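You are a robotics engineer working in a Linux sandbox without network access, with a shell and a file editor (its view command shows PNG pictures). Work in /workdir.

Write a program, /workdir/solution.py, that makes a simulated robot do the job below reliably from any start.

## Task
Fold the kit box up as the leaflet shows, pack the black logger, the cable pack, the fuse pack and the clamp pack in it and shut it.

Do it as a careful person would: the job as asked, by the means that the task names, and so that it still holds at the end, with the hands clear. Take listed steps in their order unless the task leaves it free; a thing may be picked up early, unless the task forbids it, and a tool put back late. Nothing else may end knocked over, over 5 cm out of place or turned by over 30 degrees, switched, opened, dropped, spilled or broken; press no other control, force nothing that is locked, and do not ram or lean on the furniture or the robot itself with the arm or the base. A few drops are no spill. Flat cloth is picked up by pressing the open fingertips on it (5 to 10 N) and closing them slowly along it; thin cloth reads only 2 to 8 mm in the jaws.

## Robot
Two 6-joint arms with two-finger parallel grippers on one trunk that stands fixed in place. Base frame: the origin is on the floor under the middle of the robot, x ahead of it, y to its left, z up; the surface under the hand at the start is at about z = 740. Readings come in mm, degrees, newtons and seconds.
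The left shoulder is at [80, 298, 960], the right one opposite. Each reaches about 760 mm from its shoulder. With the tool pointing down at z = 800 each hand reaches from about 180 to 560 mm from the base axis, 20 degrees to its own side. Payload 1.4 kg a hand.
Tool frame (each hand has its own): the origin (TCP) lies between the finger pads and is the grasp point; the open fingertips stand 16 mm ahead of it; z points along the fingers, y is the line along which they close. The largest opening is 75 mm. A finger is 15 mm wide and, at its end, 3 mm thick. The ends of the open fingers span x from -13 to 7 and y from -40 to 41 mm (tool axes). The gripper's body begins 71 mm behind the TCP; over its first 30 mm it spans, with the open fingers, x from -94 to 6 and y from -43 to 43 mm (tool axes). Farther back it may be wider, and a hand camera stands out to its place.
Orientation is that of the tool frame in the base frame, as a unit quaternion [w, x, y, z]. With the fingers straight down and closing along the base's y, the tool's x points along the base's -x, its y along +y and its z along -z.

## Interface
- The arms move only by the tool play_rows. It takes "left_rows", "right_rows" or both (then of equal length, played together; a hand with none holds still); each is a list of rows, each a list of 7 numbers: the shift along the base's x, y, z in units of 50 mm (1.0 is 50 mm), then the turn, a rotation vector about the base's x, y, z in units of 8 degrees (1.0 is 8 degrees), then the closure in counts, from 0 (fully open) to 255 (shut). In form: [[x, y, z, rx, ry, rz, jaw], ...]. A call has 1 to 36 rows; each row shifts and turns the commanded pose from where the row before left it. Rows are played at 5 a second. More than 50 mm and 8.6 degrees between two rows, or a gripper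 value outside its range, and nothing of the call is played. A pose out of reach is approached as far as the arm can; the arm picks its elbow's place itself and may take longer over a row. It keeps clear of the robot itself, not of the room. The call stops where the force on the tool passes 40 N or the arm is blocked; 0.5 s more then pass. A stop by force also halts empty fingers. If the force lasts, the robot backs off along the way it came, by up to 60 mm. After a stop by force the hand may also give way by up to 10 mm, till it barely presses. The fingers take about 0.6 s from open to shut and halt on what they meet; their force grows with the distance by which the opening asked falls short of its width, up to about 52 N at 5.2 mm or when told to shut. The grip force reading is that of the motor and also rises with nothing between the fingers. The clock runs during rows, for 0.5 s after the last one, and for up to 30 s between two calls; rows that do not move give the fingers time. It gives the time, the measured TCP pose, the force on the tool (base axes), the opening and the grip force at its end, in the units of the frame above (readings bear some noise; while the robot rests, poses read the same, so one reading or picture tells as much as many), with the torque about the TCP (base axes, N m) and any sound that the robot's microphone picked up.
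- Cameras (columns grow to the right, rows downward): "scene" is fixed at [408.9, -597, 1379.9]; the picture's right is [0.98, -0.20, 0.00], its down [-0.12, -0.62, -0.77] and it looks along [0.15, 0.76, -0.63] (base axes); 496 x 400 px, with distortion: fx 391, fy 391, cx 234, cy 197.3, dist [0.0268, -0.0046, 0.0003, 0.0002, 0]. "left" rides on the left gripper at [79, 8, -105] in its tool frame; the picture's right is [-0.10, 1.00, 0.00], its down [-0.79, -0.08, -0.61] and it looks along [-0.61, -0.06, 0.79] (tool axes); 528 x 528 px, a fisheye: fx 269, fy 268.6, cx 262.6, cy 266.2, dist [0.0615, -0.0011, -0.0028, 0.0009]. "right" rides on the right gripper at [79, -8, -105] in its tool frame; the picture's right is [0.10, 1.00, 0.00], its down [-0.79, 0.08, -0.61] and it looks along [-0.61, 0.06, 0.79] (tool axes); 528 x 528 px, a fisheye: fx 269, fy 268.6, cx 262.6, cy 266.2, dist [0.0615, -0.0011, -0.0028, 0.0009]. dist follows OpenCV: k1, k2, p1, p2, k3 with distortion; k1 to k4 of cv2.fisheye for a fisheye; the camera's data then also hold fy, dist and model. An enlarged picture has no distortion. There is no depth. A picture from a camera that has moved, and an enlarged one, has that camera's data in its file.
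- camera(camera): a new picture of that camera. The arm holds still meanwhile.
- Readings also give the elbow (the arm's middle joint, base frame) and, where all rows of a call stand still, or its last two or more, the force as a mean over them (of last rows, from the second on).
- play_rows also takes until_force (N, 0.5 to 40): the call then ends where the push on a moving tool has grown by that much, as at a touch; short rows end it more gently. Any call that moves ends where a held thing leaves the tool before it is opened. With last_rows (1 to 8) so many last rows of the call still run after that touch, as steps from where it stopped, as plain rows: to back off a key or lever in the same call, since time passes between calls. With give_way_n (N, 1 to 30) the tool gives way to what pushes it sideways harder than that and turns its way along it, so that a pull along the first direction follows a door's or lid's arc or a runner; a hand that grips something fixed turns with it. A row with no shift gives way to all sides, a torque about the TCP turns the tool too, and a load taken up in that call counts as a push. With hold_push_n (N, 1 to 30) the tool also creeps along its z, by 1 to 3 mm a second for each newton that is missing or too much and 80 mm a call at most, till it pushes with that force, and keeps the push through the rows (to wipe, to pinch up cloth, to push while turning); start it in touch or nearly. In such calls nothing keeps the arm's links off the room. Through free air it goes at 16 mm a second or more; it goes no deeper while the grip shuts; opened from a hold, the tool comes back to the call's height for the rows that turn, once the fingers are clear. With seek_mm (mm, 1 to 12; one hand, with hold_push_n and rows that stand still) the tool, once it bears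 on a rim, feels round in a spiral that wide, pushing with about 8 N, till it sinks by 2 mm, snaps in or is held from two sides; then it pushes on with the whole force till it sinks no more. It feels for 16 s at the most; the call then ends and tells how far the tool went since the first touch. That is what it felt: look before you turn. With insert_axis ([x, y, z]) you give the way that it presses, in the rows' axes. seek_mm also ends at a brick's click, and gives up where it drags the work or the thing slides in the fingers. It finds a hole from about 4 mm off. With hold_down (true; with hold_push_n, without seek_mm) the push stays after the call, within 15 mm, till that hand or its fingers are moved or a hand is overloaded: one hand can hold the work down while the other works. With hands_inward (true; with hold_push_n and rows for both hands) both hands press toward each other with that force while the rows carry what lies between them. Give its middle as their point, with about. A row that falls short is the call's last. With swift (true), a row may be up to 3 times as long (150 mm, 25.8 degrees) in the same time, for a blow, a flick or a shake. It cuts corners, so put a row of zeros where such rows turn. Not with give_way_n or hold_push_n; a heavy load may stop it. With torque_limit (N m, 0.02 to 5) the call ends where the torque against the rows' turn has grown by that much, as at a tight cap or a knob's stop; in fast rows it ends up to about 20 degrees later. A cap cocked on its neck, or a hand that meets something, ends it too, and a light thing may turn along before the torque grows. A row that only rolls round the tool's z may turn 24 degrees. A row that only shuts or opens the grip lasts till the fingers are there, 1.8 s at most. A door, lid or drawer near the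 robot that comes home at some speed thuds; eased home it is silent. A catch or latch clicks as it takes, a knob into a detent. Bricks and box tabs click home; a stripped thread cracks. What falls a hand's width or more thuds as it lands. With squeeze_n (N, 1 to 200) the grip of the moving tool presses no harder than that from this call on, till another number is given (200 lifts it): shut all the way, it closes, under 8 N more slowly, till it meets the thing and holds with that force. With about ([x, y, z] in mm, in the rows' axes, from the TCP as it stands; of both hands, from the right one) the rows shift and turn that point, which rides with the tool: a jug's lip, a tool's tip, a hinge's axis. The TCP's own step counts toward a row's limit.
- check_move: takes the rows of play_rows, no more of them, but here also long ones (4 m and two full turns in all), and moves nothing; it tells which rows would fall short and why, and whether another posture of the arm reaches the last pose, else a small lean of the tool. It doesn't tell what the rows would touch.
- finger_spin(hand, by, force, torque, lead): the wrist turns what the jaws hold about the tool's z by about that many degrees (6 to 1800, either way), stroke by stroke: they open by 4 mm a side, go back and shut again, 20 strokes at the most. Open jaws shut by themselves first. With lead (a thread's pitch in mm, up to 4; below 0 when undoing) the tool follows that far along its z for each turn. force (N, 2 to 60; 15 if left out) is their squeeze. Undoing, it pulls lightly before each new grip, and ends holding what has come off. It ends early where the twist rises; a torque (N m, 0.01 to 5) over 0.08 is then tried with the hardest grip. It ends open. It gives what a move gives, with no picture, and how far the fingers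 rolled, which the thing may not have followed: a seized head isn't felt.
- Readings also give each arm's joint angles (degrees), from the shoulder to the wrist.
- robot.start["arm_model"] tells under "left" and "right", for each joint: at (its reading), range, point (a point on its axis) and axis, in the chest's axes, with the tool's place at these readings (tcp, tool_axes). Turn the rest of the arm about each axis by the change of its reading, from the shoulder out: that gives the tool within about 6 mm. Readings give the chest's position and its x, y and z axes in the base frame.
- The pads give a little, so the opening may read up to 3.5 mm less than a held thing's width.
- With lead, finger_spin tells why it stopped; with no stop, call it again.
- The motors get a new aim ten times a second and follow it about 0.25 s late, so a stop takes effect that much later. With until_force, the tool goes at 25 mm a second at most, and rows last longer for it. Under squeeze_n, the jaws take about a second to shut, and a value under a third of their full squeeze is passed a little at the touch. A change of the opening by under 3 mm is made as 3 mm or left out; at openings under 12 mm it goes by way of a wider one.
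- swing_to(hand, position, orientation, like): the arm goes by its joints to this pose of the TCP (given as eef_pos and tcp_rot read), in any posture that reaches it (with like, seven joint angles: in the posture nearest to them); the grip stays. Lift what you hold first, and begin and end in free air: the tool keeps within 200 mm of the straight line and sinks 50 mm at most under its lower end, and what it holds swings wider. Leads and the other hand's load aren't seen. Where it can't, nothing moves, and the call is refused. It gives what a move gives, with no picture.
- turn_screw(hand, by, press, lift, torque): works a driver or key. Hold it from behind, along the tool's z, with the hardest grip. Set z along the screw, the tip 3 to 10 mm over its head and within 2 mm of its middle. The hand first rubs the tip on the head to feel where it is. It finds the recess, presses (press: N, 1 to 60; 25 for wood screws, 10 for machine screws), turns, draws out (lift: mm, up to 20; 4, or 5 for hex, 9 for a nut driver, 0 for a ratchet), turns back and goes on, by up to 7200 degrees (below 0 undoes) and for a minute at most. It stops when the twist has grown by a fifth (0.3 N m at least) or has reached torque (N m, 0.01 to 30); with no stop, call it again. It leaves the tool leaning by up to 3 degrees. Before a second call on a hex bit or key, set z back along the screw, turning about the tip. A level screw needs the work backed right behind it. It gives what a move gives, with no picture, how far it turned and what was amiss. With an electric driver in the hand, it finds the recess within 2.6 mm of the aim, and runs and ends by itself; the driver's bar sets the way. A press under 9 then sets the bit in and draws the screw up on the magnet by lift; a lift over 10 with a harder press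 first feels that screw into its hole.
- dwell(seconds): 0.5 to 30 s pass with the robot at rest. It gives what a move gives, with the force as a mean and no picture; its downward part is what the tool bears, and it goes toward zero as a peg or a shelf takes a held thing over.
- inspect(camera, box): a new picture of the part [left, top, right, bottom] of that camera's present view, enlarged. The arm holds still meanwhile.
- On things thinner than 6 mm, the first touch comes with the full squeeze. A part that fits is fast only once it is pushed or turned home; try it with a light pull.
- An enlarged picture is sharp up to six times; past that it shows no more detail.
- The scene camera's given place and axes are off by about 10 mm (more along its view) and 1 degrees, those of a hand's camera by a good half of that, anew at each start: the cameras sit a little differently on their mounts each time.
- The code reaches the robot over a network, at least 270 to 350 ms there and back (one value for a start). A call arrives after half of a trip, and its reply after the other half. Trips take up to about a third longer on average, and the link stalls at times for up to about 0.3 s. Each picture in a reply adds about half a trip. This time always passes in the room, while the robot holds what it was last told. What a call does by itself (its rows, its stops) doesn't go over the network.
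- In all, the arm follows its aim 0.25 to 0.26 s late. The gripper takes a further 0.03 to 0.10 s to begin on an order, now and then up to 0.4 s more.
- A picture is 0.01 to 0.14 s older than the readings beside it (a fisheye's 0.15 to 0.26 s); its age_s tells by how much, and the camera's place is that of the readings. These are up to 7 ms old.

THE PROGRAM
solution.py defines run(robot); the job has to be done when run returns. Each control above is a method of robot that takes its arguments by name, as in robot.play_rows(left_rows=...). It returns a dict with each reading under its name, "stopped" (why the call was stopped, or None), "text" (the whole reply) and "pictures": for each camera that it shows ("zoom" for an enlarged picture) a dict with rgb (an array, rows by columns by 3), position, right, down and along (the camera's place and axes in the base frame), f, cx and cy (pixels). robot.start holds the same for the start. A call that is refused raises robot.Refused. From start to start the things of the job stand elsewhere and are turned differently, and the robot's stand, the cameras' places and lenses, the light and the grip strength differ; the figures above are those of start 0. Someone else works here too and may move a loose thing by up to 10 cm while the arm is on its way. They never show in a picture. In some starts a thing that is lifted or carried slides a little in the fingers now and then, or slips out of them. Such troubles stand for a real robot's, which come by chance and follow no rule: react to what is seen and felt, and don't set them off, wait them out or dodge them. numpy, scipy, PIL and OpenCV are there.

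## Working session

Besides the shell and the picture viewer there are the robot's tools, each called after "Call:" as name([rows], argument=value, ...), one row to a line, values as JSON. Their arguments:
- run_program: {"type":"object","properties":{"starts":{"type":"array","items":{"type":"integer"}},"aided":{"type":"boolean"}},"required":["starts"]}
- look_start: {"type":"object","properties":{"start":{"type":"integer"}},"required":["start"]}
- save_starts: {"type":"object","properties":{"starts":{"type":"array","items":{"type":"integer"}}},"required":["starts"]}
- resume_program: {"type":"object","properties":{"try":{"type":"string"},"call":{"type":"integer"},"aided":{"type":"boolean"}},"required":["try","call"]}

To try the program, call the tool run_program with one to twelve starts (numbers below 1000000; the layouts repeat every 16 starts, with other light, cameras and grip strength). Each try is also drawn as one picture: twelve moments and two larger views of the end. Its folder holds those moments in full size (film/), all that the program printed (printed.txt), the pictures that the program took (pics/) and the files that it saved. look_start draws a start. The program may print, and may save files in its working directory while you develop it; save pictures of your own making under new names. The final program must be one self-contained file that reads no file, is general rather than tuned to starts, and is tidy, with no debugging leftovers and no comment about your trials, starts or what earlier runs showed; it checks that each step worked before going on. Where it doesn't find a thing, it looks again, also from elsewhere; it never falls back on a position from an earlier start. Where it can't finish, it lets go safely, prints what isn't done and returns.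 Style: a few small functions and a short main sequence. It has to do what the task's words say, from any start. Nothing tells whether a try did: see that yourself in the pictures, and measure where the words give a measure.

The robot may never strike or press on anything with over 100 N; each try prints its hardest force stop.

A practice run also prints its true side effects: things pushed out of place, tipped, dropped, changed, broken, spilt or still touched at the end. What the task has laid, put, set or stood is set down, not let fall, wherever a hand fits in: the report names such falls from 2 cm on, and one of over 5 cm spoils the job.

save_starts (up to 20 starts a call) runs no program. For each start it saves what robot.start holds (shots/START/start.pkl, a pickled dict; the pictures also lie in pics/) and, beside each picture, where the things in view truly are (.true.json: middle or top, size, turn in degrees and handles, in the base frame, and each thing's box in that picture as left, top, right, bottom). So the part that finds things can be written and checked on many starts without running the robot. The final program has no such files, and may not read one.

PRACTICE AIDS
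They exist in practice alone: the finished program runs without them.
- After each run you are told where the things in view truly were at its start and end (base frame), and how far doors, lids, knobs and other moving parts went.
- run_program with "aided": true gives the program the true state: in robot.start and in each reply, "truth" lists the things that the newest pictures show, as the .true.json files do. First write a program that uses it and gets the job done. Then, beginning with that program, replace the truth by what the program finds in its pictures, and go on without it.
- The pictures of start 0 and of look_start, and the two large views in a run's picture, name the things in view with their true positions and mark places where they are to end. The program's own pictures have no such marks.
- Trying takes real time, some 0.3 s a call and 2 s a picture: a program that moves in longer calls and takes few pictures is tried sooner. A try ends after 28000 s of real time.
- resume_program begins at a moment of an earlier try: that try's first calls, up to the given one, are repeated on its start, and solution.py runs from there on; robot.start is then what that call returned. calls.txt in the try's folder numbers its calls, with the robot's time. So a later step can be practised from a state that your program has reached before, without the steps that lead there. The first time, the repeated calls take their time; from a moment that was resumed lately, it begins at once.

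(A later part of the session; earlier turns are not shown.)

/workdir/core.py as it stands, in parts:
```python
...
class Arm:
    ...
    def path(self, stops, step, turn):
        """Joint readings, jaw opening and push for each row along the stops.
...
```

```bash
cd /workdir; cat fold.py; echo ------; cat fold_v1.py | sed -n 1,110p; echo -----; cat cal.py dbg.py; echo ----; cat e20.py e28.py mk.py
```

```text
# ---------------------------------------------------------------- folding

def strain(arm, poses):
    """How far a run of poses takes the arm beyond what it does with ease."""
    q, worst = arm.posture(poses[0])[0], 0
    for T in poses:
        q, miss = arm.solve(T, q)
        worst = max(worst, miss + max(0, q[2] - 152) + max(0, 50 - q[2]))
    return worst


def easiest(arm, options, poses):
    """The first of the options whose poses the arm takes with most ease."""
    return min(options, key=lambda option: round(strain(arm, poses(option))))


def swing(box, grip, crease, angles):
    """Frames of a grip that rides on a panel while its crease bends."""
    return [box.bent({crease: a}).frames()[crease] @ grip for a in angles]


def backed(T, distance):
    return T @ frame(-Z * distance)


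def steps(start, end, size=5):
    return np.linspace(start, end, int(abs(end - start) / size) + 2)


class Crease:
    """A level crease as a hand meets it: `u` runs outward from it, `z` upward from the card."""

    SPOTS = {"side": (30, 49.4), "wing": (-232, 41.6), "flap": (0, 42.6), "inner": (-9, 47.4)}

    def __init__(self, box, hand, panel):
        _, out, distance, _ = PANELS[panel]
        spot, self.depth = self.SPOTS[panel if isinstance(panel, str) else panel[0]]
        self.origin = box.at(*(out * distance + spot * abs(out[[1, 0, 2]]) + Z * CARD))
        self.out = box.way(*out)
        self.home = box.way(*(-X if out[1] else Y * side_of(hand)))

    def way(self, angle):
        return self.out * cos(angle) + Z * sin(angle)

    def jaws(self, point, steep, lean, offset):
        """Jaws across the crease, the hand standing at the angle `steep`, their middle `offset` outward of a point."""
        return tool(self.origin + point + self.way(steep - 90) * offset,
                    -self.way(steep) * cos(lean) - self.home * sin(lean), self.home, (6, 0, 0))


def lever(body, box, hand, panel, top=130, P=21, SQ=19, H=6):
    """Turn a panel up from the table, with one finger standing behind its crease and the other at its edge."""
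    arm, crease = body.arms[hand], Crease(box, hand, panel)
    span = crease.depth * cos(box.angles[panel])

    def pose(lean, steep, edge=span, width=66):
        return crease.jaws(crease.out * (edge - width), steep, lean, width / 2)

    def ab(tag):
        T=arm.pose(); u=[(apply(T,(6,k*arm.width/2,0))-crease.origin) for k in (1,-1)]; u.sort(key=lambda p:p@crease.out)
        print(tag,'A%.0f B%.0f,%.0f F%.0f'%(u[0]@crease.out,u[1]@crease.out,u[1][2],arm.force[2]),end='|')

    lean, top = easiest(arm, [(a, t) for t in (top, top - 10) for a in (10, 20, 30)],
                        lambda o: [pose(o[0], t) for t in (86, 120, o[1])])
    ready = pose(lean, 86, span + 6, OPEN)
    go(body, hand, raised(ready, 8), OPEN)
    body.move({hand: [Stop(ready, push=-Z * P * k) for k in (0.1, 0.4, 0.7, 0.9)]}, step=4); ab('dn%d'%lean)
    sweep = [Stop(pose(lean, a), 0, -Z * P * 0.9 - crease.out * 4) for a in np.r_[86, 86.5, 86.5, 86.5:92.1:0.7]]
    body.move({hand: sweep}, rest=0, squeeze_n=9); ab('sw'); body.robot.camera(camera='scene'); print(body.robot.truth[TRUE[panel]]['now'],end=' ')
    force, width = -Z * P - crease.out * H, max(arm.width, span + 2)
    stops = [Stop(pose(lean, a, span, width), 0, force) for a in np.r_[92, 92, 92:104:2, steps(104, top, 3)]]
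    ok=body.move({hand: stops}, rest=2, squeeze_n=SQ); ab('top%d'%top); snap(body)
    held, here = arm.width, arm.pose()
    loose = frame(crease.way(top - 90) * 7 + Z * 5) @ here
    body.move({hand: [Stop(raised(here, 3)), Stop(loose, held + 16), Stop(loose), Stop(raised(backed(loose, 25), 30))]})
    if not ok: body.resync(hand)
    return held


def overbend(body, box, hand, panel, top=140, wait=0):
    """Draw a panel upright between the jaws, then bend it well past upright."""
    crease, start = Crease(box, hand, panel), min(box.angles[panel], 65)
    deep = min(crease.depth * sin(start) - 6, 0.55 * crease.depth)

    def stop(lean, first, angle, clear=0):
        steep = max(angle, np.interp(angle, (start, 70), (first, 90)))
        width = deep * sin(steep - angle) / cos(steep - angle) + CARD + 2 * clear
        edge = crease.way(angle) * crease.depth + (crease.way(angle - 90) - Z) * CARD / 2
        pose = crease.jaws(edge - crease.way(steep) * deep, steep, lean, clear - width / 2)
        return Stop(pose, width if angle < 88 else 0, -Z * 2)

    how = easiest(body.arms[hand], [(a, first) for first in (80, 90) for a in (10, 25, 35)],
                  lambda o: [stop(*o, t).pose for t in (start, 90, 115, 135)])
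    ready = stop(*how, start, 8)
    go(body, hand, ready.pose, ready.jaw)
    body.move({hand: [stop(*how, a) for a in np.r_[start, steps(start, 90, 8)]]}, rest=2, squeeze_n=200); tell(body,box,hand,'sq%d %d'%how)
    body.move({hand: [stop(*how, a) for a in steps(90, top)]}, rest=3); tell(body,box,hand,'top')
    for _ in range(wait): body.robot.dwell(seconds=15)
    snap(body)
    back = [stop(*how, a).pose for a in steps(top, 90, 7)]
    body.move({hand: [Stop(T) for T in back] + [Stop(back[-1], 36)] * 2 + [Stop(backed(back[-1], 50))]})


def flatten(body, box, hand, panel, top=168, P=18):
    """Fold a standing panel nearly flat between a finger on the card and one behind the panel."""
    crease = Crease(box, hand, panel)
    behind = crease.depth + 6

    def stop(lean, steep, width, force=1):
        return Stop(crease.jaws(-crease.out * behind, steep, lean, width / 2), width, (-Z * P - crease.out * 4) * force)

    lean = easiest(body.arms[hand], (10, 20, 30), lambda a: [stop(a, t, 50).pose for t in (90, 125)])
    go(body, hand, raised(stop(lean, 92, 73).pose, 8), 73)
    stops = [stop(lean, 92, 73, k) for k in (0, 0.5, 1)]
    stops += [stop(lean, a, w) for a, w in zip(steps(92, 122, 4), np.linspace(70, 58, 9))]
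    stops += [stop(lean, 124, w) for w in steps(55, 10, 5)]
    body.move({hand: stops}, rest=3, squeeze_n=200); tell(body,box,hand,'flat'); snap(body)
    body.move({hand: [stop(lean, a, w, k) for a, w, k in ((124, 25, 1), (120, 40, 1), (112, 55, 1), (104, 66, 0.5), (98, 70, 0))]})
    lift_off(body, hand)


def turn_ear(body, box, hand, ear, top=142):
    """Take an ear by its faces from above and roll it in."""
    s, out = ear[1], PANELS[ear][1]
    upright = box.bent({("side", s): 87})
    options = [(tool(X * s * 120 + out * 115 + Z * CARD / 2, -X * s, out * c), a) for a in (5, 20, 35) for c in (1, -1)]
    grip, first = easiest(body.arms[hand], options, lambda o: swing(upright, o[0], ear, (o[1], 60, 100, top - 10)))
    poses = swing(upright, grip, ear, steps(first, top, 7))
    start = poses[0].copy()
    start[:3, 3] = box.at(*(X * s * 132 + out * 115 + Z * CARD / 2), ear) * [1, 1, 0] + Z * start[2, 3]
    go(body, hand, start, 44)
    body.move({hand: [Stop(blend(start, poses[0], t), 44 * (1 - t)) for t in (0.3, 0.6, 1, 1, 1)] + [Stop(T) for T in poses]}, turn=8, rest=3, squeeze_n=200); tell(body,box,hand,'top')
    back = swing(upright, grip, ear, steps(top, 85, 7))
    body.move({hand: [Stop(T) for T in back] + [Stop(back[-1], 30)] * 2 + [Stop(raised(back[-1], 50))]}, turn=8, rest=0)


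def bear_down(body, hand, stop, forces, within):
    """Press harder and harder until the fingertips have sunk to this stop."""
    for force in forces:
        if body.arms[hand].pose()[2, 3] < stop.pose[2, 3] + within:
            break
        body.move({hand: [Stop(stop.pose, stop.jaw, -Z * force)]}, rest=2); tell(body,BOX[0],hand,'bear')
    return body.arms[hand].pose()[2, 3] < stop.pose[2, 3] + within
BOX=[0]

def front_stop(box, y, z, tilt, width, finger, push=(0, 0)):
    """Jaws across the front wall with the tip of the inner (-1) or outer (1) finger at (y, z)."""
    return Stop(placed(box, (0, y, z), (0, -sin(tilt), -cos(tilt)), -X, (0, finger * width / 2, 0)), width, box.way(0, *push))


def raise_front(body, box, hand):
    """Slip a finger under the lifted edge and push the front wall up."""
    def stop(angle, radius=76, force=4):
        return front_stop(box, 86.5 + radius * cos(angle), 4 + radius * sin(angle), 32, 45, 1,
                          (-force, force * cos(angle) / 4))

    go(body, hand, stop(1, 108).pose, 45); tell(body,box,hand,'at')
    body.move({hand: [stop(0, r, f) for r, f in ((100, 0), (92, 2), (85, 4), (80, 5), (80, 5))]}, rest=0); tell(body,box,hand,'in'); snap(body)
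    body.move({hand: [stop(a) for a in np.r_[2:12:2, steps(14, 92, 6)]]}); tell(body,box,hand,'up'); snap(body)
    body.move({hand: [stop(a, 80, 0) for a in (80, 65, 50)] + [Stop(raised(stop(40, 100).pose, 70))]}); snap(body)


def roll_front(body, box, hand):
    """Roll the inner wall over the ears and squeeze its tabs home."""
    BOX[0]=box
    def stop(y, z, width=0, push=(0, 0)):
        return front_stop(box, y + 2, z, 0, width, -1, push)

    go(body, hand, stop(162, 62).pose, 0, 130); tell(body,box,hand,'at')
    body.move({hand: [stop(y, z, 0, (-4, 0)) for y, z in ((125, 66), (105, 76), (85, 82), (70, 82))]}, step=8, rest=0); tell(body,box,hand,'up'); snap(body)
    over = [stop(85 - 35 * sin(a), 54 + 35 * cos(a), min(56, 2 * (a - 30)), (-8 * cos(a), -12 * sin(a))) for a in steps(40, 90, 7)]
    down = [stop(50 + (50 - z) / 5, z, 54, (2, -11)) for z in steps(50, 16, 4)]
    body.move({hand: over}, rest=0); tell(body,box,hand,'over'); snap(body)
    body.move({hand: down}, rest=2); tell(body,box,hand,'down'); snap(body)
    bear_down(body, hand, down[-1], (16, 21, 26, 31), 12); snap(body)
    shut = [stop(y, 16, w, (0, -4)) for y, w in zip(steps(58, 76, 3), np.linspace(48, 8, 8))]
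    body.move({hand: shut + [Stop(shut[-1].pose, 0)]}, rest=5, squeeze_n=200); tell(body,box,hand,'sq'); snap(body)
    here = body.arms[hand].pose()
    body.move({hand: [Stop(here, 40)] * 3 + [Stop(raised(here, 70))]}); snap(body)


def hold_side(body, box, hand, s, y, force=18, lean=30):
    """Keep the box still and one side upright, with a hand that leans away to its own side."""
    away = side_of(hand)

    def pose(angle):
        spot = box.bent({("side", s): angle}).at(s * 118, y, CARD / 2, ("side", s)) * [1, 1, 0] + Z * (TABLE + 11)
        return tool(spot, box.way(0, -sin(lean) * away, -cos(lean)), box.way(0, away, 0))

    go(body, hand, pose(box.angles["side", s]), 40)
    body.move({hand: [Stop(pose(a), w) for a, w in ((82, 26), (88, 12), (91, 0))]}, rest=4, squeeze_n=200)
    body.move({hand: [Stop(pose(91), push=-Z * force * k) for k in (0.3, 0.6, 1)]})


def let_go(body, hand, jaw=40):
    here = body.arms[hand].pose()
    body.move({hand: [Stop(here), Stop(here, jaw), Stop(here), Stop(backed(here, 60))]})


------
# ---------------------------------------------------------------- folding

def strain(arm, poses):
    """How far a run of poses takes the arm beyond what it does with ease."""
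    q, worst = arm.posture(poses[0])[0], 0
    for T in poses:
        q, miss = arm.solve(T, q)
        worst = max(worst, miss + max(0, q[2] - 152) + max(0, 50 - q[2]))
    return worst


def easiest(arm, options, poses):
    """The first of the options whose poses the arm takes with most ease."""
    return min(options, key=lambda option: round(strain(arm, poses(option))))


def swing(box, grip, crease, angles):
    """Frames of a grip that rides on a panel while its crease bends."""
    return [box.bent({crease: a}).frames()[crease] @ grip for a in angles]


def backed(T, distance):
    return T @ frame(-Z * distance)


def steps(start, end, size=5):
    return np.linspace(start, end, int(abs(end - start) / size) + 2)


def pinch(body, box, hand, x, y, top, leans=(0, 10, 20, 28), P=16, SQ=11):
    """Lift an edge from the table: one finger stands on the card while the other takes the edge along."""
    arm, foot = body.arms[hand], vec(x, y, CARD - 1)

    def pose(lean, angle, width=66):
        return box.pose @ turn_about(foot, X * angle) @ tool(foot, vec(sin(lean), 0, -cos(lean)), -X, (5, -width / 2, 0))

    lean = easiest(arm, leans, lambda a: [pose(a, t) for t in (-4, 20, 40, top)])
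    go(body, hand, raised(pose(lean, -4, OPEN), 10), OPEN)
    stops = [Stop(pose(lean, -4, w), w, -Z * 3) for w in (OPEN, OPEN, 70, 65, 65)]
    body.move({hand: stops + [Stop(pose(lean, -4), push=-Z * P * k) for k in (0.5, 0.8, 1)]}, step=4); tell(body,box,hand,'dn')
    angles = np.r_[-4, -4, -3:4, steps(5, top, 4)]
    body.move({hand: [Stop(pose(lean, -4), 0, -Z * P)] + [Stop(pose(lean, a), push=-Z * P) for a in angles]}, rest=2, squeeze_n=SQ); tell(body,box,hand,'top')
    held = arm.width
    body.move({hand: [Stop(pose(lean, top, 70), 70)] * 2 + [Stop(backed(pose(lean, top, 70), 40))]})
    return held


def twist_side(body, box, hand, s, top=54, SQ=30):
    """Start a side by turning it at its lifted ear."""
    side = ("side", s)
    grips = [tool(vec(117 * s, 112, 4), vec(0, -sin(a), -cos(a)), Y, (6, 0, 0)) for a in (20, 30)]
    grip = easiest(body.arms[hand], grips, lambda g: swing(box, g, side, (0, 20, 40, top)))
    start = box.frames()[side] @ grip
    go(body, hand, backed(start, 30), 66)
    body.move({hand: [Stop(start), Stop(start, push=-Z * 3)]}, step=10)
    body.move({hand: [Stop(start, 0, -Z * 3)]}, rest=4, squeeze_n=SQ); tell(body,box,hand,'sq')
    body.move({hand: [Stop(T, push=-Z * 3) for T in swing(box, grip, side, steps(0, top))]}, rest=2); tell(body,box,hand,'top')
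    back = swing(box, grip, side, steps(top, 0.6 * (top - 13), 7))
    body.move({hand: [Stop(T) for T in back] + [Stop(back[-1], 66)] * 2 + [Stop(backed(back[-1], 50))]})


def side_grip(box, s, lean, steep, point, offset):
    """Jaws across a side, the hand standing at the angle `steep`, their middle `offset` outward of a point."""
    R = box.bent({("side", s): steep}).frames()["side", s] @ tool(0 * Z, vec(-s * cos(lean), -sin(lean), 0), Y)
    return frame(point + box.way(s * sin(steep), 0, -cos(steep)) * offset - 6 * R[:3, 0], R[:3, :3])


def lever_side(body, box, hand, s, top=145, P=12):
    """Take a started side nearly upright, with one finger in its crease and the other at its edge."""
    def pose(lean, steep, width=46):
        return side_grip(box, s, lean, steep, box.at(s * 89, 30, CARD), width / 2)

    lean, top = easiest(body.arms[hand], [(a, t) for t in (top, top - 10) for a in (10, 25, 35)],
                        lambda o: [pose(o[0], t) for t in (90, 120, o[1])])
    go(body, hand, raised(pose(lean, 90, 62), 8), 62)
    stops = [Stop(pose(lean, 90, 62), push=-Z * P * k) for k in (0, 0.5, 1)]
    stops += [Stop(pose(lean, 90), 0, -Z * P)] * 2 + [Stop(pose(lean, a), push=-Z * P) for a in steps(90, top)]
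    body.move({hand: stops}, rest=2, squeeze_n=15); tell(body,box,hand,'lever %d %d'%(lean,top)); snap(body)
    held = body.arms[hand].width
    body.move({hand: [Stop(pose(lean, top, 64), 64)] * 2 + [Stop(backed(pose(lean, top - 20, 64), 50))]})
    return held


def crease_side(body, box, hand, s, top=140):
    """Draw a side upright between the jaws, then bend it well past upright."""
    side = ("side", s)
    start = min(box.angles[side], 65)
    depth = min(49 * sin(start) - 6, 27)

    def stop(lean, first, angle, clear=0):
        steep = max(angle, np.interp(angle, (start, 70), (first, 90)))
        width = depth * sin(steep - angle) / cos(steep - angle) + CARD + 2 * clear
        tip = box.bent({side: angle}).at(s * 140.8, 30, 0, side) - box.way(s * cos(steep), 0, sin(steep)) * depth
        return Stop(side_grip(box, s, lean, steep, tip, clear - width / 2), width if angle < 88 else 0, -Z * 2)

    how = easiest(body.arms[hand], [(a, first) for first in (80, 90) for a in (10, 25, 35)],
                  lambda o: [stop(*o, t).pose for t in (start, 90, 115, 135)])
    ready = stop(*how, start, 8)
    go(body, hand, ready.pose, ready.jaw)
    body.move({hand: [stop(*how, a) for a in np.r_[start, steps(start, 90, 8)]]}, rest=2, squeeze_n=200); tell(body,box,hand,'sq%d %d'%how)
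    body.move({hand: [stop(*how, a) for a in steps(90, top)]}, rest=3); tell(body,box,hand,'top')
    back = [stop(*how, a).pose for a in steps(top, 90, 7)]
    body.move({hand: [Stop(T) for T in back] + [Stop(back[-1], 36)] * 2 + [Stop(backed(back[-1], 50))]})


def turn_ear(body, box, hand, ear, top=142):
    """Take an ear by its faces from above and roll it in."""
    s, out = ear[1], PANELS[ear][1]
    upright = box.bent({("side", s): 87})
    options = [(tool(X * s * 120 + out * 115 + Z * CARD / 2, -X * s, out * c), a) for a in (5, 20, 35) for c in (1, -1)]
-----
# ---------------------------------------------------------------- calibration

def fingertips(shots, mount):
    """Pixels of the two open fingertips, which stay dark in all of these pictures."""
    gray = np.max([balanced(s).mean(2) for s in shots], 0)
    found = []
    for x0, y0 in project(shots[0], apply(inverse(mount), FINGERTIPS)).astype(int) - 35:
        part = gray[y0:y0 + 85, x0:x0 + 70]
        level = (np.percentile(part[-12:], 10) + np.median(part[:30])) / 2
        dark = cv2.resize(part, None, fx=4, fy=4, interpolation=cv2.INTER_CUBIC) < level
        labels = cv2.connectedComponents(dark.astype("u1"))[1]
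        rows, columns = np.nonzero(labels == np.bincount(labels[-1][labels[-1] > 0]).argmax())
        found.append([x0 + (columns[rows < rows.min() + 8].mean() + 0.5) / 4 - 0.5, y0 + rows.min() / 4 - 0.5])
    return np.array(found)


FINGERTIPS = np.array([[6.5, -39.6, 0], [6.5, 39.6, 0]])


def whitening(seen, spread):
    """Weights for the miss of a camera's frame, from the spread of the blank's fit and the arm's own scatter."""
    J = np.stack([gap(np.eye(4), inverse(seen) @ nudge(0.01 * e) @ seen) for e in np.eye(6)], 1) / 0.01
    return np.linalg.cholesky(np.linalg.inv(J @ spread @ J.T + np.diag([1.0] * 3 + [0.2 ** 2] * 3))).T


def calibrate(body, shots, blank):
    """Fit joint offsets, camera mounts and the blank's place to pictures of the blank."""
    arms = [body.arms[h] for h in HANDS]
    tips = [fingertips([s for s in shots if s["hand"] == a.name], a.mount) for a in arms]
    lens = [next(s for s in shots if s["hand"] == a.name) for a in arms]
    views = [s for s in shots if s["count"] > 60]
    whiten = [whitening(s["seen"], s["spread"]) for s in views]
    prior = np.r_[np.tile([1, 2, 2, 3, 3, 3, 6, 6, 6, 0.6, 0.6, 0.6], 2), 1e3, 1e3, 1, 1e3]

    def place(x):
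        return blank @ nudge(np.r_[x[24:27], 0, 0, x[27]])

    def misses(x):
        mounts = [a.mount @ nudge(x[12 * i + 6:]) for i, a in enumerate(arms)]
        out = [x / prior]
        for i in (0, 1):
            out.append((project(lens[i], apply(inverse(mounts[i]), FINGERTIPS)) - tips[i]).ravel() / 0.4)
        for shot, W in zip(views, whiten):
            i = HANDS.index(shot["hand"])
            eye = arms[i].forward(shot["q"] + x[12 * i:12 * i + 6]) @ mounts[i]
            out.append(W @ gap(np.eye(4), inverse(place(x) @ shot["seen"]) @ eye))
        return np.concatenate(out)

    x = minimise(misses, np.zeros(28))
    left_over = misses(x)
    for i, arm in enumerate(arms):
        arm.offsets, arm.mount = x[12 * i:12 * i + 6], arm.mount @ nudge(x[12 * i + 6:])
    return place(x), left_over


def side_of(hand):
    return 1 if hand == "left" else -1


def parked(hand):
    return tool(vec(290, 270 * side_of(hand), 950), -Z, -X)


def survey(body):
    """Look at the flat blank from several sides and calibrate both arms on it."""
    shots = [dict(body.robot.start["pictures"][h], hand=h, q=body.arms[h].q) for h in HANDS]
    box = find_blank(body, shots)
    views = [(330, 130, 130, 0, 0, 75), (400, 20, 110, 25, 15, 20), (480, 100, 130, 30, -20, -50),
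             (460, 200, 100, 5, 20, 40), (330, 210, 150, -10, -20, -70), (360, 60, 90, 15, -25, -20)]
    body.move({h: [Stop(parked(h), OPEN)] for h in HANDS})
    for hand in HANDS:
        s = side_of(hand)
        for x, y, height, forward, sideways, roll in views:
            place = vec(x, y * s, TABLE + height)
            d = place - body.arms[hand].points[0]
            R = rot(Z * np.degrees(np.arctan2(d[1], d[0]))) @ rot((sideways * s, -forward, 0)) @ rot(Z * roll * s) @ DOWN
            body.move({hand: [Stop(frame(place, R), free=True)]}, step=45, turn=8, rest=2)
            shots.append(body.picture(hand))
        body.move({hand: [Stop(parked(hand), free=True)]}, step=45, turn=8)
    for shot in shots:
        eye = body.eye(shot)
        found, shot["count"], _, shot["spread"] = fit_edges([(shot, eye)], box, (), [30] * 3 + [6] * 3, (30, 18, 10, 5, 3))
        shot["seen"] = inverse(found.pose) @ eye
    box.pose, left_over = calibrate(body, shots, box.pose)
    pickle.dump(shots, open("shots.pkl", "wb"))
    print([s["count"] for s in shots], left_over[28:36], left_over[36:].reshape(-1, 6).std(0), [a.offsets for a in body.arms.values()])
    return box

import pickle, base64, zlib, traceback
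np.set_printoptions(precision=1, suppress=True, linewidth=220)
class Spy:
    def __init__(s, robot, n=0):
        s.told=set(); s.robot=robot; s.start=robot.start; s.Refused=robot.Refused; s.n=n; s.truth={}; s.log=[]; s.note(robot.start)
    def note(s,r):
        for t in r.get('truth',[]) or []: s.truth[t['name'].replace('kit box ','')]=dict(t,n=s.n)
    def __getattr__(s,k):
        f=getattr(s.robot,k)
        def g(**kw):
            s.n+=1; r=f(**kw); s.note(r)
            odd=[l[:130] for l in r['text'].split('\n') if l.strip() and not l.startswith(('left_','right_','clock','chest','taken','stops so far','left joints allow','right joints allow')) and l[:22] not in s.told and 'times; it has' not in l]
            s.told|={l[:22] for l in odd if not any(w in l for w in ('short','click','sound','stop','hear'))}
            if any('out of reach' in l for l in odd):
                s.far=s.__dict__.get('far',0)+1
                if s.far>3: raise SystemExit('OUT OF REACH '+str(odd))
            if odd: print('TEXT',s.n,odd,[k for k in r if 'sound' in k])
            return r
        return g
def checkpoint(name, body, state):
    spy=body.robot; body.robot=None; rep=body.reply; body.reply=None
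    pickle.dump((spy.n,dump(body),dump(state)),open(f'ck_{name}.pkl','wb')); body.robot=spy; body.reply=rep
    print('CHECKPOINT',name,spy.n)
def dump(o):
    if isinstance(o,dict): return {k:dump(v) for k,v in o.items()}
    if type(o).__name__ in ('Body','Arm','Box'): return ('OBJ',type(o).__name__,dump(o.__dict__))
    return o
def undump(o):
    if isinstance(o,dict): return {k:undump(v) for k,v in o.items()}
    if isinstance(o,tuple) and len(o)==3 and isinstance(o[0],str) and o[0]=='OBJ':
        c=globals()[o[1]]; x=c.__new__(c); x.__dict__.update(undump(o[2])); return x
    return o
def restore(robot):
    n,b,s=pickle.loads(zlib.decompress(base64.b64decode(STATE)))
    body=undump(b); body.robot=Spy(robot,n); body.reply=robot.start
    for a in body.arms.values(): a.__dict__.setdefault("push",np.zeros(3)); a.__dict__.setdefault("plan",a.q); a.__dict__.setdefault("way",np.zeros(6))
    return body,undump(s)
def peek(body,P,tag='',half=62):
    """scene zoom + true angles"""
    spy=body.robot
    sc=SCENE; d=np.array(P)-sc['position']; z=d@sc['along']; u=[sc['cx']+sc['f']*(d@sc['right'])/z,sc['cy']+sc['f']*(d@sc['down'])/z]
    h=half*sc['f']/z/0.4; u=[np.clip(u[0],h,495-h),np.clip(u[1],h*.8,399-h*.8)]
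    spy.inspect(camera='scene',box=[int(u[0]-h),int(u[1]-h*.8),int(u[0]+h),int(u[1]+h*.8)])
    angs(body,tag)
def angs(body,tag=''):
    T=body.robot.truth; k=T.get('kit box')
    print(f'[{body.robot.n}]',tag,k and (k['centre'],k['yaw'],k['tilt']),{n:t['now'] for n,t in T.items() if 'now' in t and abs(t['now'])>0.5})
def say(body,h,B,tag='',at=(0,0,0)):
    a=body.arms[h]; T=inverse(B)@a.pose()
    print(tag,h,'tip',apply(T,at),'z',np.round(T[:3,2],2).tolist(),'lag',a.aim-a.q,'F',a.force@B[:3,:3],'w',a.width)

def zoom(body,h,P,half=45):
    a=body.arms[h]; lens=dict(cx=262.6,cy=266.2,f=269,fy=268.6,dist=[0.0615,-0.0011,-0.0028,0.0009])
    u=project(lens,apply(inverse(a.pose()@a.mount),P))
    u=np.clip(u,half,527-half)
    return body.robot.inspect(camera=h,box=[int(u[0]-half),int(u[1]-half),int(u[0]+half),int(u[1]+half)])

def now(body,name):
    t=body.robot.truth.get(name,{'now':np.nan,'n':-1})
    return t['now'] if t['n']==body.robot.n else -1000-t['now']
def true_box(body):
    k=body.robot.truth['kit box']
    return frame((k['centre'][0],k['centre'][1],TABLE),rot(Z*(k['yaw']-180)))

TRUE={'front':'front wall','top':'wall top','inner':'inner wall','back':'back wall','lid':'lid','flap':'lid flap'}
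for _s,_n in ((-1,'right'),(1,'left')):
    for _a,_b in (('side','side'),('front ear','front ear'),('back ear','back ear'),('wing','lid wing')): TRUE[_a,_s]=_n+' '+_b
def short(c): return c if isinstance(c,str) else ''.join(w[0] for w in c[0].split())+'-+'[c[1]>0]
def show(body,box,tag=''):
    T=body.robot.truth; k=T.get('kit box'); n=body.robot.n
    t=lambda c:(lambda e:'?' if e is None else '%.0f%s'%(e['now'],'' if e['n']>=n-1 else '~'))(T.get(TRUE[c]))
    print(f'[{n}]',tag,'%.1f %.1f %.1f'%(*box.pose[:2,3],yaw_of(box.pose)),getattr(box,'fit',''),k and (k['centre'][:2],(k['yaw']+360)%360-180,k['tilt']),
          ' '.join('%s=%.0f/%s'%(short(c),box.angles[c],t(c)) for c in TRUE if abs(box.angles[c])>1 or abs(T.get(TRUE[c],{'now':0})['now'])>1))
def trues(body,tag=''):
    T=body.robot.truth; k=T.get('kit box'); n=body.robot.n
    print(f'[{n}]',tag,k and (k['centre'],(k['yaw']+360)%360-180,k['tilt']),' '.join('%s=%.0f%s'%(short(c),T[TRUE[c]]['now'],'' if T[TRUE[c]]['n']>=n-1 else '~') for c in TRUE if abs(T.get(TRUE[c],{'now':0})['now'])>1))
_picture=Body.picture
def _saving(self,hand):
    shot=_picture(self,hand)
    if isinstance(self.robot,Spy): pickle.dump((shot,self.eye(shot),dict(self.robot.truth)),open('shot_%03d.pkl'%self.robot.n,'wb'))
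    return shot
Body.picture=_saving
def tell(body,box,h,tag=''):
    a=body.arms[h]; T=inverse(box.pose)@a.pose()
    print(tag,'(%.0f %.0f %.0f) w%.1f F(%.0f %.0f %.0f)'%(*T[:3,3],a.width,*(a.force@box.pose[:3,:3])),body.reply.get('stopped') or '',end='| ')
def snap(body,tag=''):
    body.robot.camera(camera='scene'); trues(body,tag)
----
def run(robot):
    body,box=restore(robot); L,R=body.arms['left'],body.arms['right']
    look(body,box,'left'); show(body,box)
    for s in (FAR,NEAR):
        if pinch(body,box,'left',111*s,77,58)<45: return
        box.angles['front ear',s]=28
        look(body,box,'left')
        twist_side(body,box,'left',s)
        box.angles['side',s]=24
        look(body,box,'left'); show(body,box)
        lever_side(body,box,'left',s)
        box.angles['side',s]=40
        look(body,box,'left',{('side',s):(20,60)}); show(body,box)
        for i in range(3):
            crease_side(body,box,'left',s)
            box.angles.update({('side',s):75,('front ear',s):12})
            look(body,box,'left',{('side',s):(20,90)}); show(body,box)
            if box.angles['side',s]>68: break
    hold(body,box,'left',0,110,10)
    for s in (FAR,NEAR):
        turn_ear(body,box,'right',('back ear',s)); box.angles['back ear',s]=76
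    park(body,'right'); lift_off(body,'left')
    look(body,box,'left'); show(body,box); park(body,'left')
    hold(body,box,'right',0,-110,10)
    for s in (FAR,NEAR):
        turn_ear(body,box,'left',('front ear',s)); box.angles['front ear',s]=76
    park(body,'left'); lift_off(body,'right'); park(body,'right')
    look(body,box,'left'); show(body,box)
    checkpoint('ears',body,box)
    if pinch(body,box,'left',-9,121,56,leans=(10,),P=25,SQ=18)<35: return
    box.angles.update(top=10,inner=13)
    look(body,box,'left'); show(body,box); park(body,'left')
    checkpoint('lifted',body,box)
    hold_side(body,box,'right',NEAR,-10); tell(body,box,'right','hold')
    roll_front(body,box,'left')
    tell(body,box,'right','hold')
    park(body,'left'); let_go(body,'right'); park(body,'right')
    box.angles.update(front=90,top=90,inner=90)
    for s in (1,-1): box.angles.update({('side',s):90,('front ear',s):90})
    look(body,box,'left'); show(body,box)
    checkpoint('front',body,box)
def run(robot):
    body,box=restore(robot); L,R=body.arms['left'],body.arms['right']
    look(body,box,'left'); show(body,box)
    for s in (FAR,NEAR):
        p=('side',s); over=(0,0) if s==FAR else (-50,0)
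        for i in range(4):
            if box.angles[p]>36: break
            lever(body,box,'left',p,top=130 if box.angles[p]<8 else 140)
            snap(body); box.angles[p]=body.robot.truth[TRUE[p]]['now']
            look(body,box,'left',None,over)
        if box.angles[p]<36: return
        for wait in ((0,1,2,4) if s==FAR else (0,0,0,0)):
            overbend(body,box,'left',p,wait=wait); box.angles[p]=76
            look(body,box,'left',{p:(60,90)},over); show(body,box)
    checkpoint('sides',body,box)
import sys,base64,zlib,pickle,re,os
parts=os.environ.get('PARTS','core.py box.py cal.py act.py fold.py dbg.py').split()
s=''.join(open(p).read() for p in parts)+open(sys.argv[1]).read()
st=int(sys.argv[2]); sc=pickle.load(open(f'shots/{st%16}/start.pkl','rb'))['pictures']['scene']
s+='\nSCENE={'+','.join(f'"{k}":np.array({sc[k].tolist() if hasattr(sc[k],"tolist") else sc[k]})' for k in ('position','right','down','along','f','cx','cy'))+'}\n'
if len(sys.argv)>3:
    raw=open(sys.argv[3],'rb').read(); s+='STATE="'+base64.b64encode(zlib.compress(raw)).decode()+'"\n'
    print('resume',os.path.dirname(sys.argv[3]),'call',pickle.loads(raw)[0])
else: s+='STATE=None\n'
open('solution.py','w').write(s)
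```

```bash
cd /workdir; ls start0/pics; ls runs | tail -15
```

```text
000_left.json
000_left.png
000_right.json
000_right.png
000_scene.json
000_scene.png
039_start13
040_start13
041_start13
042_start13
043_start13
044_start13
045_start13
046_start13
047_start13
048_start13
049_start13
050_start13
051_start13
052_start13
053_start13
```

```bash
cd /workdir; ls v pics; ls runs/046_start13 runs/049_start13 runs/049_start13/pics | head -60; cat mont.py; cat e22.py e23.py e24.py e27.py
```

```text
pics:

v:
a.png
all0.png
all1.png
leaf.png
rect.png
s0.png
runs/046_start13:
calls.txt
ck_front.pkl
ck_raised.pkl
film
film.png
pics
printed.txt
shot_213.pkl
shot_249.pkl
solution.py

runs/049_start13:
calls.txt
film
film.png
pics
printed.txt
shot_071.pkl
shot_083.pkl
shot_095.pkl
shot_107.pkl
shot_119.pkl
shot_131.pkl
shot_143.pkl
solution.py

runs/049_start13/pics:
099_left.json
099_left.png
110_scene.json
110_scene.png
113_left.json
113_left.png
124_scene.json
124_scene.png
127_left.json
127_left.png
138_scene.json
138_scene.png
141_left.json
141_left.png
152_scene.json
152_scene.png
155_left.json
155_left.png
166_scene.json
166_scene.png
169_left.json
169_left.png
179_scene.json
179_scene.png
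182_left.json
182_left.png
import sys
from PIL import Image
def mont(files,out,cols=3,scale=1.0):
    ims=[Image.open(f).convert('RGB') if isinstance(f,str) else Image.fromarray(f) for f in files]
    w=max(i.size[0] for i in ims);h=max(i.size[1] for i in ims)
    rows=(len(ims)+cols-1)//cols
    W=Image.new('RGB',(w*cols,h*rows))
    for i,m in enumerate(ims): W.paste(m,((i%cols)*w,(i//cols)*h))
    if scale!=1: W=W.resize((int(W.size[0]*scale),int(W.size[1]*scale)),Image.LANCZOS)
    W.save(out)
if __name__=='__main__':
    mont(sys.argv[3:],'/workdir/v/a.png',int(sys.argv[1]),float(sys.argv[2]))
def lagtest(body,box):
    L=body.arms['left']
    T=placed(box,(0,60,130),-Z,-X); q=L.posture(T)[0]; out=[]
    for s in (1,-1):
        body.play({'left':L.aims([(q+s*k*np.ones(6),L.jaw,0*Z) for k in (-3,-3,-2,-1,0,.5,1,1.2,1.2)])}); out.append(L.aim-L.q)
    print('mid %s half %s'%(np.round((out[0]+out[1])/2,2).tolist(),np.round((out[0]-out[1])/2,2).tolist()))
def run(robot):
    body,box=restore(robot); L,R=body.arms['left'],body.arms['right']
    lagtest(body,box); body.resync('left'); lagtest(body,box); body.resync('left'); lagtest(body,box)
    foot=vec(-9,121,CARD-1); P=25; H=6
    def pose(angle,width=66): return box.pose @ turn_about(foot, X * angle) @ tool(foot, vec(sin(10), 0, -cos(10)), -X, (5, -width / 2, 0))
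    go(body,'left',raised(pose(-4,OPEN),10),OPEN)
    stops = [Stop(pose(-4, w), w, -Z * 3) for w in (OPEN, OPEN, 70, 65, 65)]
    body.move({'left': stops + [Stop(pose(-4), push=-Z * P * k) for k in (0.5, 0.8, 1)]}, step=4); tell(body,box,'left','dn')
    F=-Z*P-box.way(0,H,0)
    body.move({'left':[Stop(pose(-4),0,F)]*3},squeeze_n=18); tell(body,box,'left','sq')
    for a,b in ((-3,6),(6,16),(16,26),(26,36),(36,46)):
        body.move({'left':[Stop(pose(t),push=F) for t in steps(a,b,2)]}); tell(body,box,'left',str(b)); snap(body)
    body.move({'left': [Stop(pose(46, 70), 70)] * 2 + [Stop(backed(pose(46, 70), 40))]})
    box.angles.update(inner=20)
    look(body,box,'left',{'inner':(0,40)}); show(body,box); park(body,'left')
    checkpoint('lifted',body,box)
def run(robot):
    body,box=restore(robot); L,R=body.arms['left'],body.arms['right']
    hold_side(body,box,'right',NEAR,-10); tell(body,box,'right','hold'); print(body.reply['right_grip_force'])
    box.angles['side',NEAR]=90
    look(body,box,'left',over=(10,130)); show(body,box)
    raise_front(body,box,'left')
    if body.robot.truth['front wall']['now']<20: return
    checkpoint('raised',body,box)
    roll_front(body,box,'left')
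    tell(body,box,'right','hold')
    park(body,'left'); let_go(body,'right'); park(body,'right')
    box.angles.update(front=90,top=90,inner=90)
    for s in (1,-1): box.angles.update({('side',s):90,('front ear',s):90})
    look(body,box,'left'); show(body,box)
    checkpoint('front',body,box)
def run(robot):
    body,box=restore(robot); L,R=body.arms['left'],body.arms['right']
    look(body,box,'left'); show(body,box)
    for s in (FAR,NEAR):
        p=('side',s); over=(0,0) if s==FAR else (-50,0)
        for i in range(6):
            if box.angles[p]>68: break
            if box.angles[p]<36:
                held=lever(body,box,'left',p)
                if held>30: box.angles[p]+=22
            else:
                overbend(body,box,'left',p); box.angles[p]=73
            look(body,box,'left',{p:(0,90)},over); show(body,box)
        if box.angles[p]<68: return
        if s==FAR: checkpoint('far',body,box)
        flatten(body,box,'left',p); box.angles[p]=88
        look(body,box,'left',{p:(60,110)},over); show(body,box)
    checkpoint('sides',body,box)
def run(robot):
    body,box=restore(robot); L,R=body.arms['left'],body.arms['right']
    box.pose=frame((445,131,TABLE),rot(Z*-10.5)); box.angles.update({'top':9,'inner':70,'flap':77,('side',NEAR):73,('wing',NEAR):74})
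    look(body,box,'right',over=(10,-200)); show(body,box)
    flatten(body,box,'right',('wing',NEAR)); snap(body)
    park(body,'right')
    look(body,box,'left'); show(body,box)
    flatten(body,box,'left',('side',NEAR)); snap(body)
```

View /workdir/start0/pics/000_scene.png

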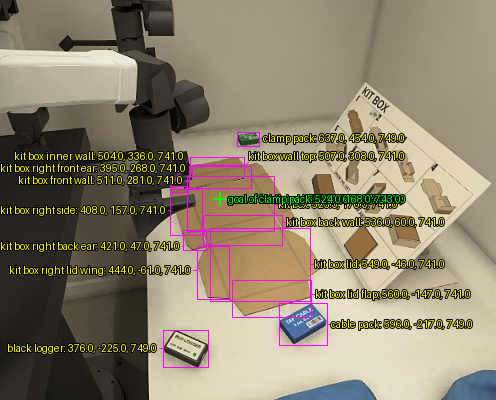

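View /workdir/v/leaf.png

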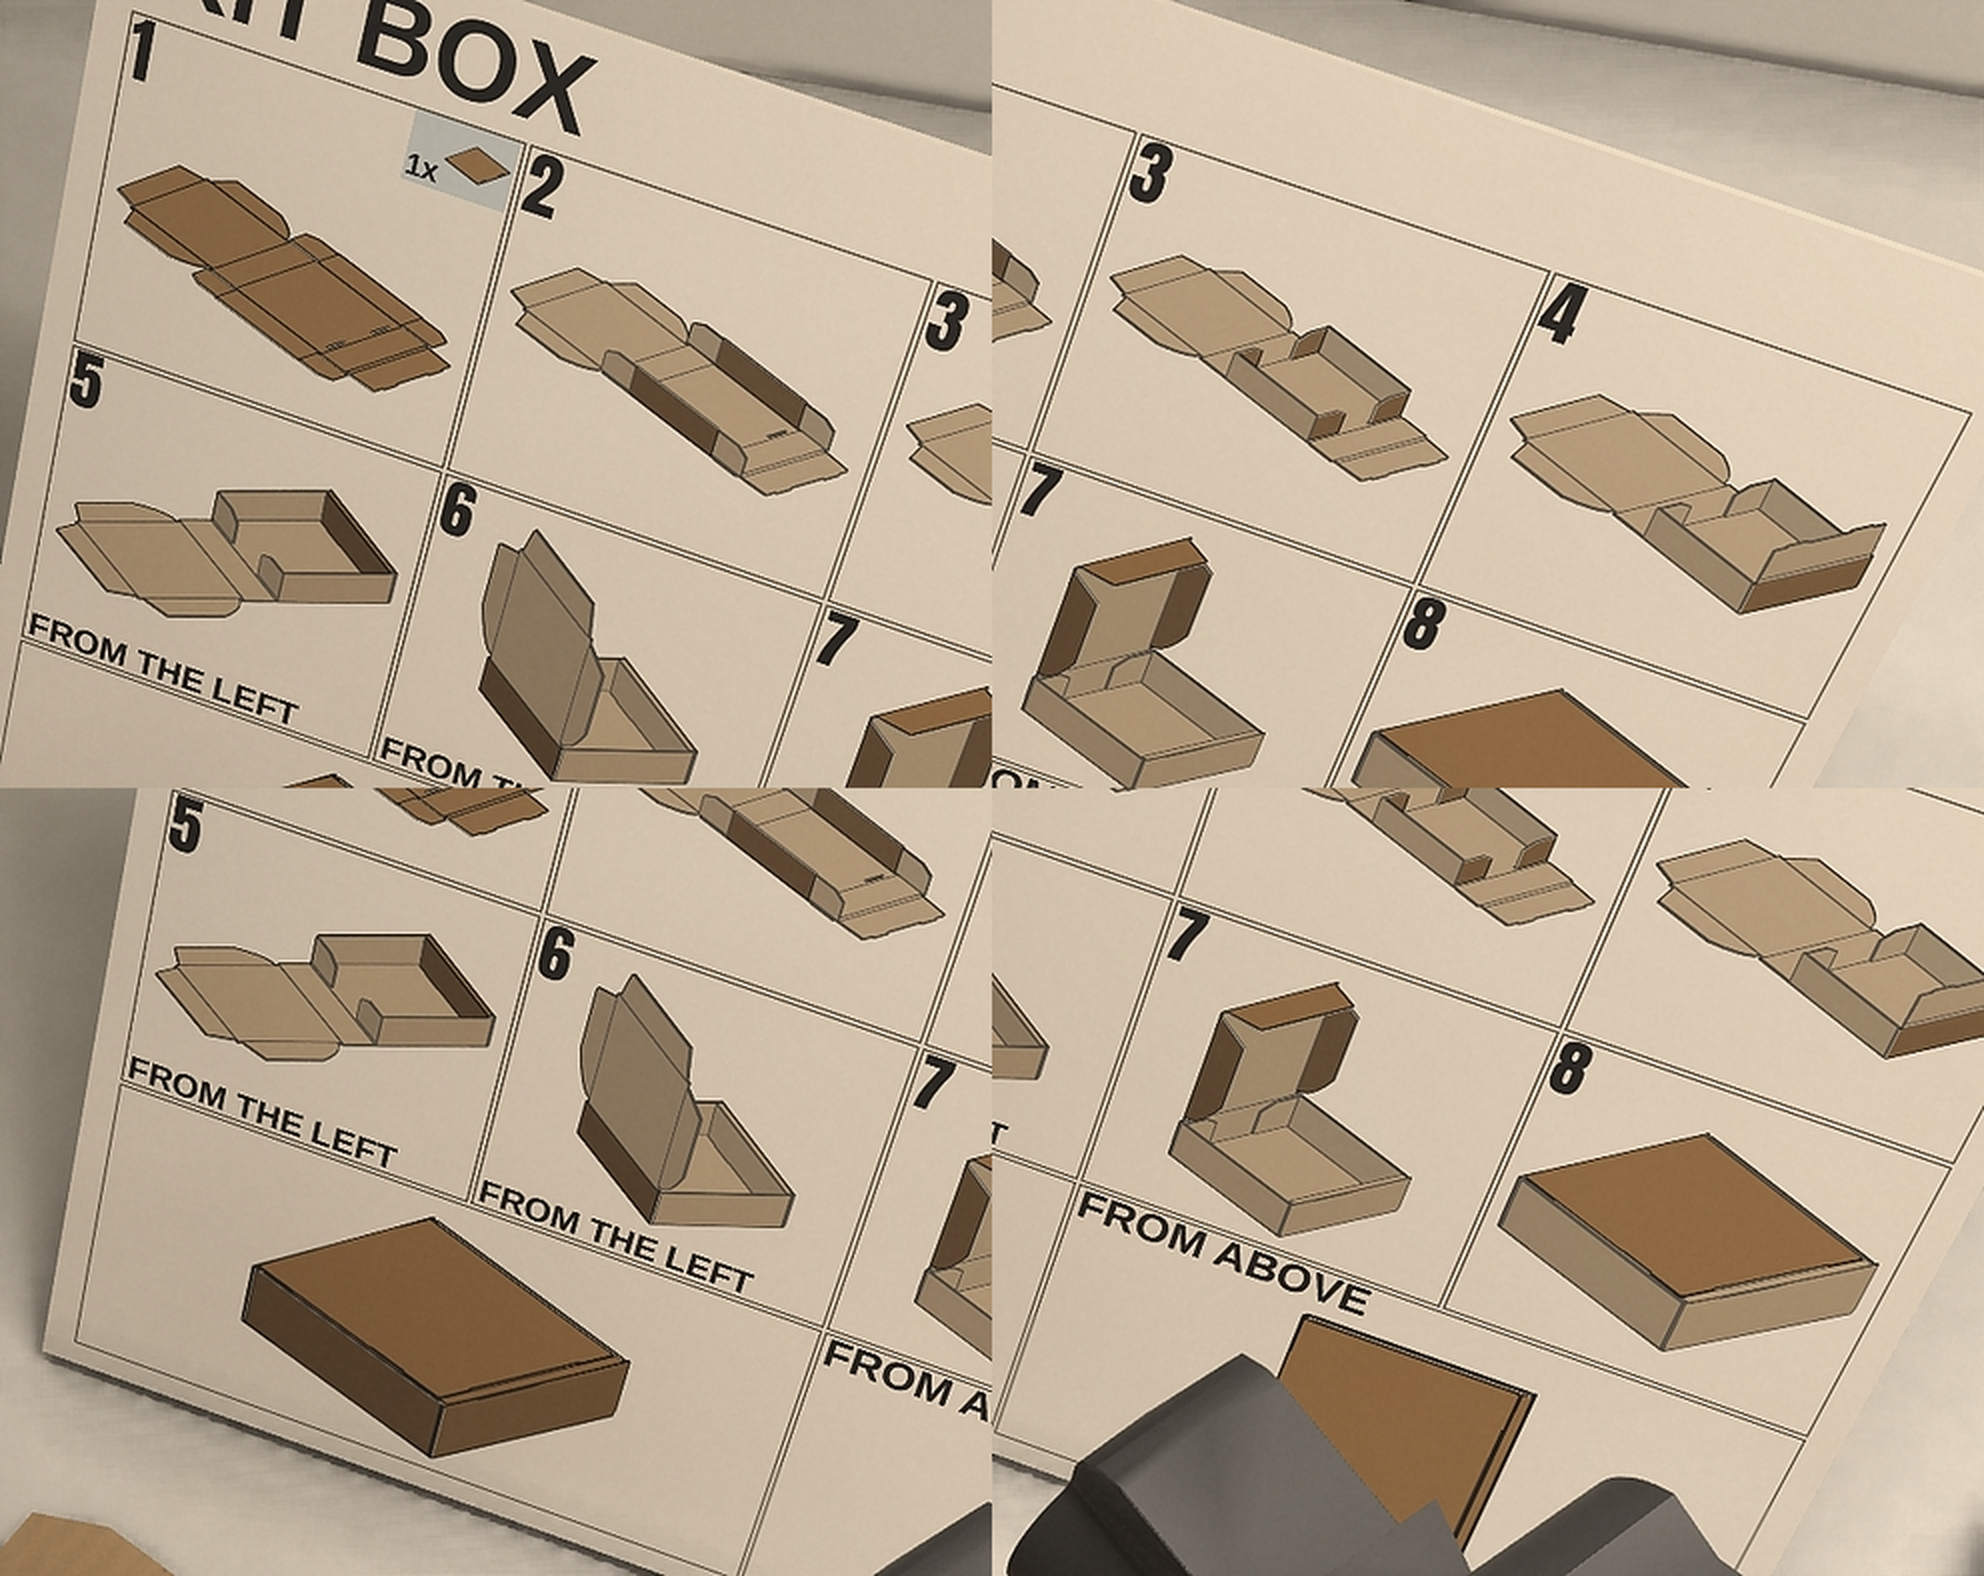

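```bash
cd /workdir; cat runs/046_start13/printed.txt | head -40; python3 -c "
import json
t=json.load(open('shots/13/pics/000_scene.true.json')) if __import__('os').path.exists('shots/13/pics/000_scene.true.json') else None
import glob;print(glob.glob('shots/13/*'),glob.glob('shots/13/*/*'))
"; 
```

```text
hold (-91 -12 8) w2.9 F(-1 1 18) | 6.3
[213]  386.1 66.1 -7.0 (106, 184) ([390.0, 61.0], -7.0, 0) inner=24/21 s-=90/90 fe-=76/76 be-=79/77 s+=74/74 fe+=72/70 be+=71/70
at (-0 176 19) w44.8 F(3 1 -2) | in (-4 143 19) w44.9 F(1 3 -0) | [220]  ([390.0, 61.0, 741.0], -8.0, 0) front=2 top=4 inner=31 s-=90 fe-=76 be-=77 s+=74 fe+=70 be+=70
up (-2 60 90) w44.9 F(1 3 -0) | [222]  ([391.0, 58.0, 741.0], -9.0, 0) front=84 top=6 inner=31 s-=89 fe-=89 be-=77 s+=68 fe+=87 be+=70
[224]  ([391.0, 58.0, 741.0], -9.0, 0) front=41 top=1 inner=23 s-=89 fe-=85 be-=77 s+=68 fe+=70 be+=70
CHECKPOINT raised 224
OFF left [-2.3 -0.4 -0.1] at (-2 163 62) w0.0 F(-1 1 1) | up (-1 66 83) w0.0 F(-4 3 0) | [231]  ([391.0, 58.0, 741.0], -9.0, 0) front=90 top=7 inner=33 s-=89 fe-=90 be-=77 s+=67 fe+=96 be+=70
over (0 66 65) w56.1 F(-0 -1 18) | [233]  ([391.0, 58.0, 741.0], -9.0, 0) front=91 top=15 inner=65 s-=89 fe-=109 be-=77 s+=74 fe+=107 be+=70
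down (-3 66 47) w53.5 F(-1 -1 26) | [235]  ([391.0, 58.0, 741.0], -9.0, 0) front=92 top=16 inner=80 s-=89 fe-=117 be-=77 s+=81 fe+=111 be+=70
bear (-3 65 41) w53.3 F(-1 0 28) | bear (-5 65 38) w53.3 F(-1 -0 31) | bear (-5 65 37) w53.3 F(-1 -0 34) | TEXT 239 ['stopped in row 4 (left hand): the arm was blocked; the commanded pose is now the measured one'] []
bear (-1 64 44) w53.1 F(0 1 8) stopped in row 4 (left hand): the arm was blocked; the commanded pose is now the measured one| [240]  ([391.0, 58.0, 741.0], -9.0, 0) front=91 top=20 inner=82 s-=91 fe-=135 be-=77 s+=85 fe+=107 be+=70
sq (-0 72 50) w25.2 F(-2 4 21) | [242]  ([392.0, 59.0, 741.0], -9.0, 0) front=91 top=-3 inner=107 s-=92 fe-=131 be-=77 s+=82 fe+=97 be+=70
[244]  ([392.0, 59.0, 741.0], -9.0, 0) front=52 top=5 inner=58 s-=90 fe-=88 be-=77 s+=74 fe+=75 be+=70
hold (-90 -11 10) w2.9 F(-1 0 2) | [249]  393.7 62.0 -8.7 (104, 210) ([398.0, 58.0], -9.0, 0) front=90/51 top=90/5 inner=90/58 s-=74/72 fe-=90/78 be-=79/76 s+=75/73 fe+=90/75 be+=71/70
CHECKPOINT front 249
['shots/13/start.pkl', 'shots/13/pics'] ['shots/13/pics/000_scene.png', 'shots/13/pics/000_left.json', 'shots/13/pics/000_left.png', 'shots/13/pics/000_scene.json', 'shots/13/pics/000_scene.true.json', 'shots/13/pics/000_right.true.json', 'shots/13/pics/000_right.png', 'shots/13/pics/000_left.true.json', 'shots/13/pics/000_right.json']
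```

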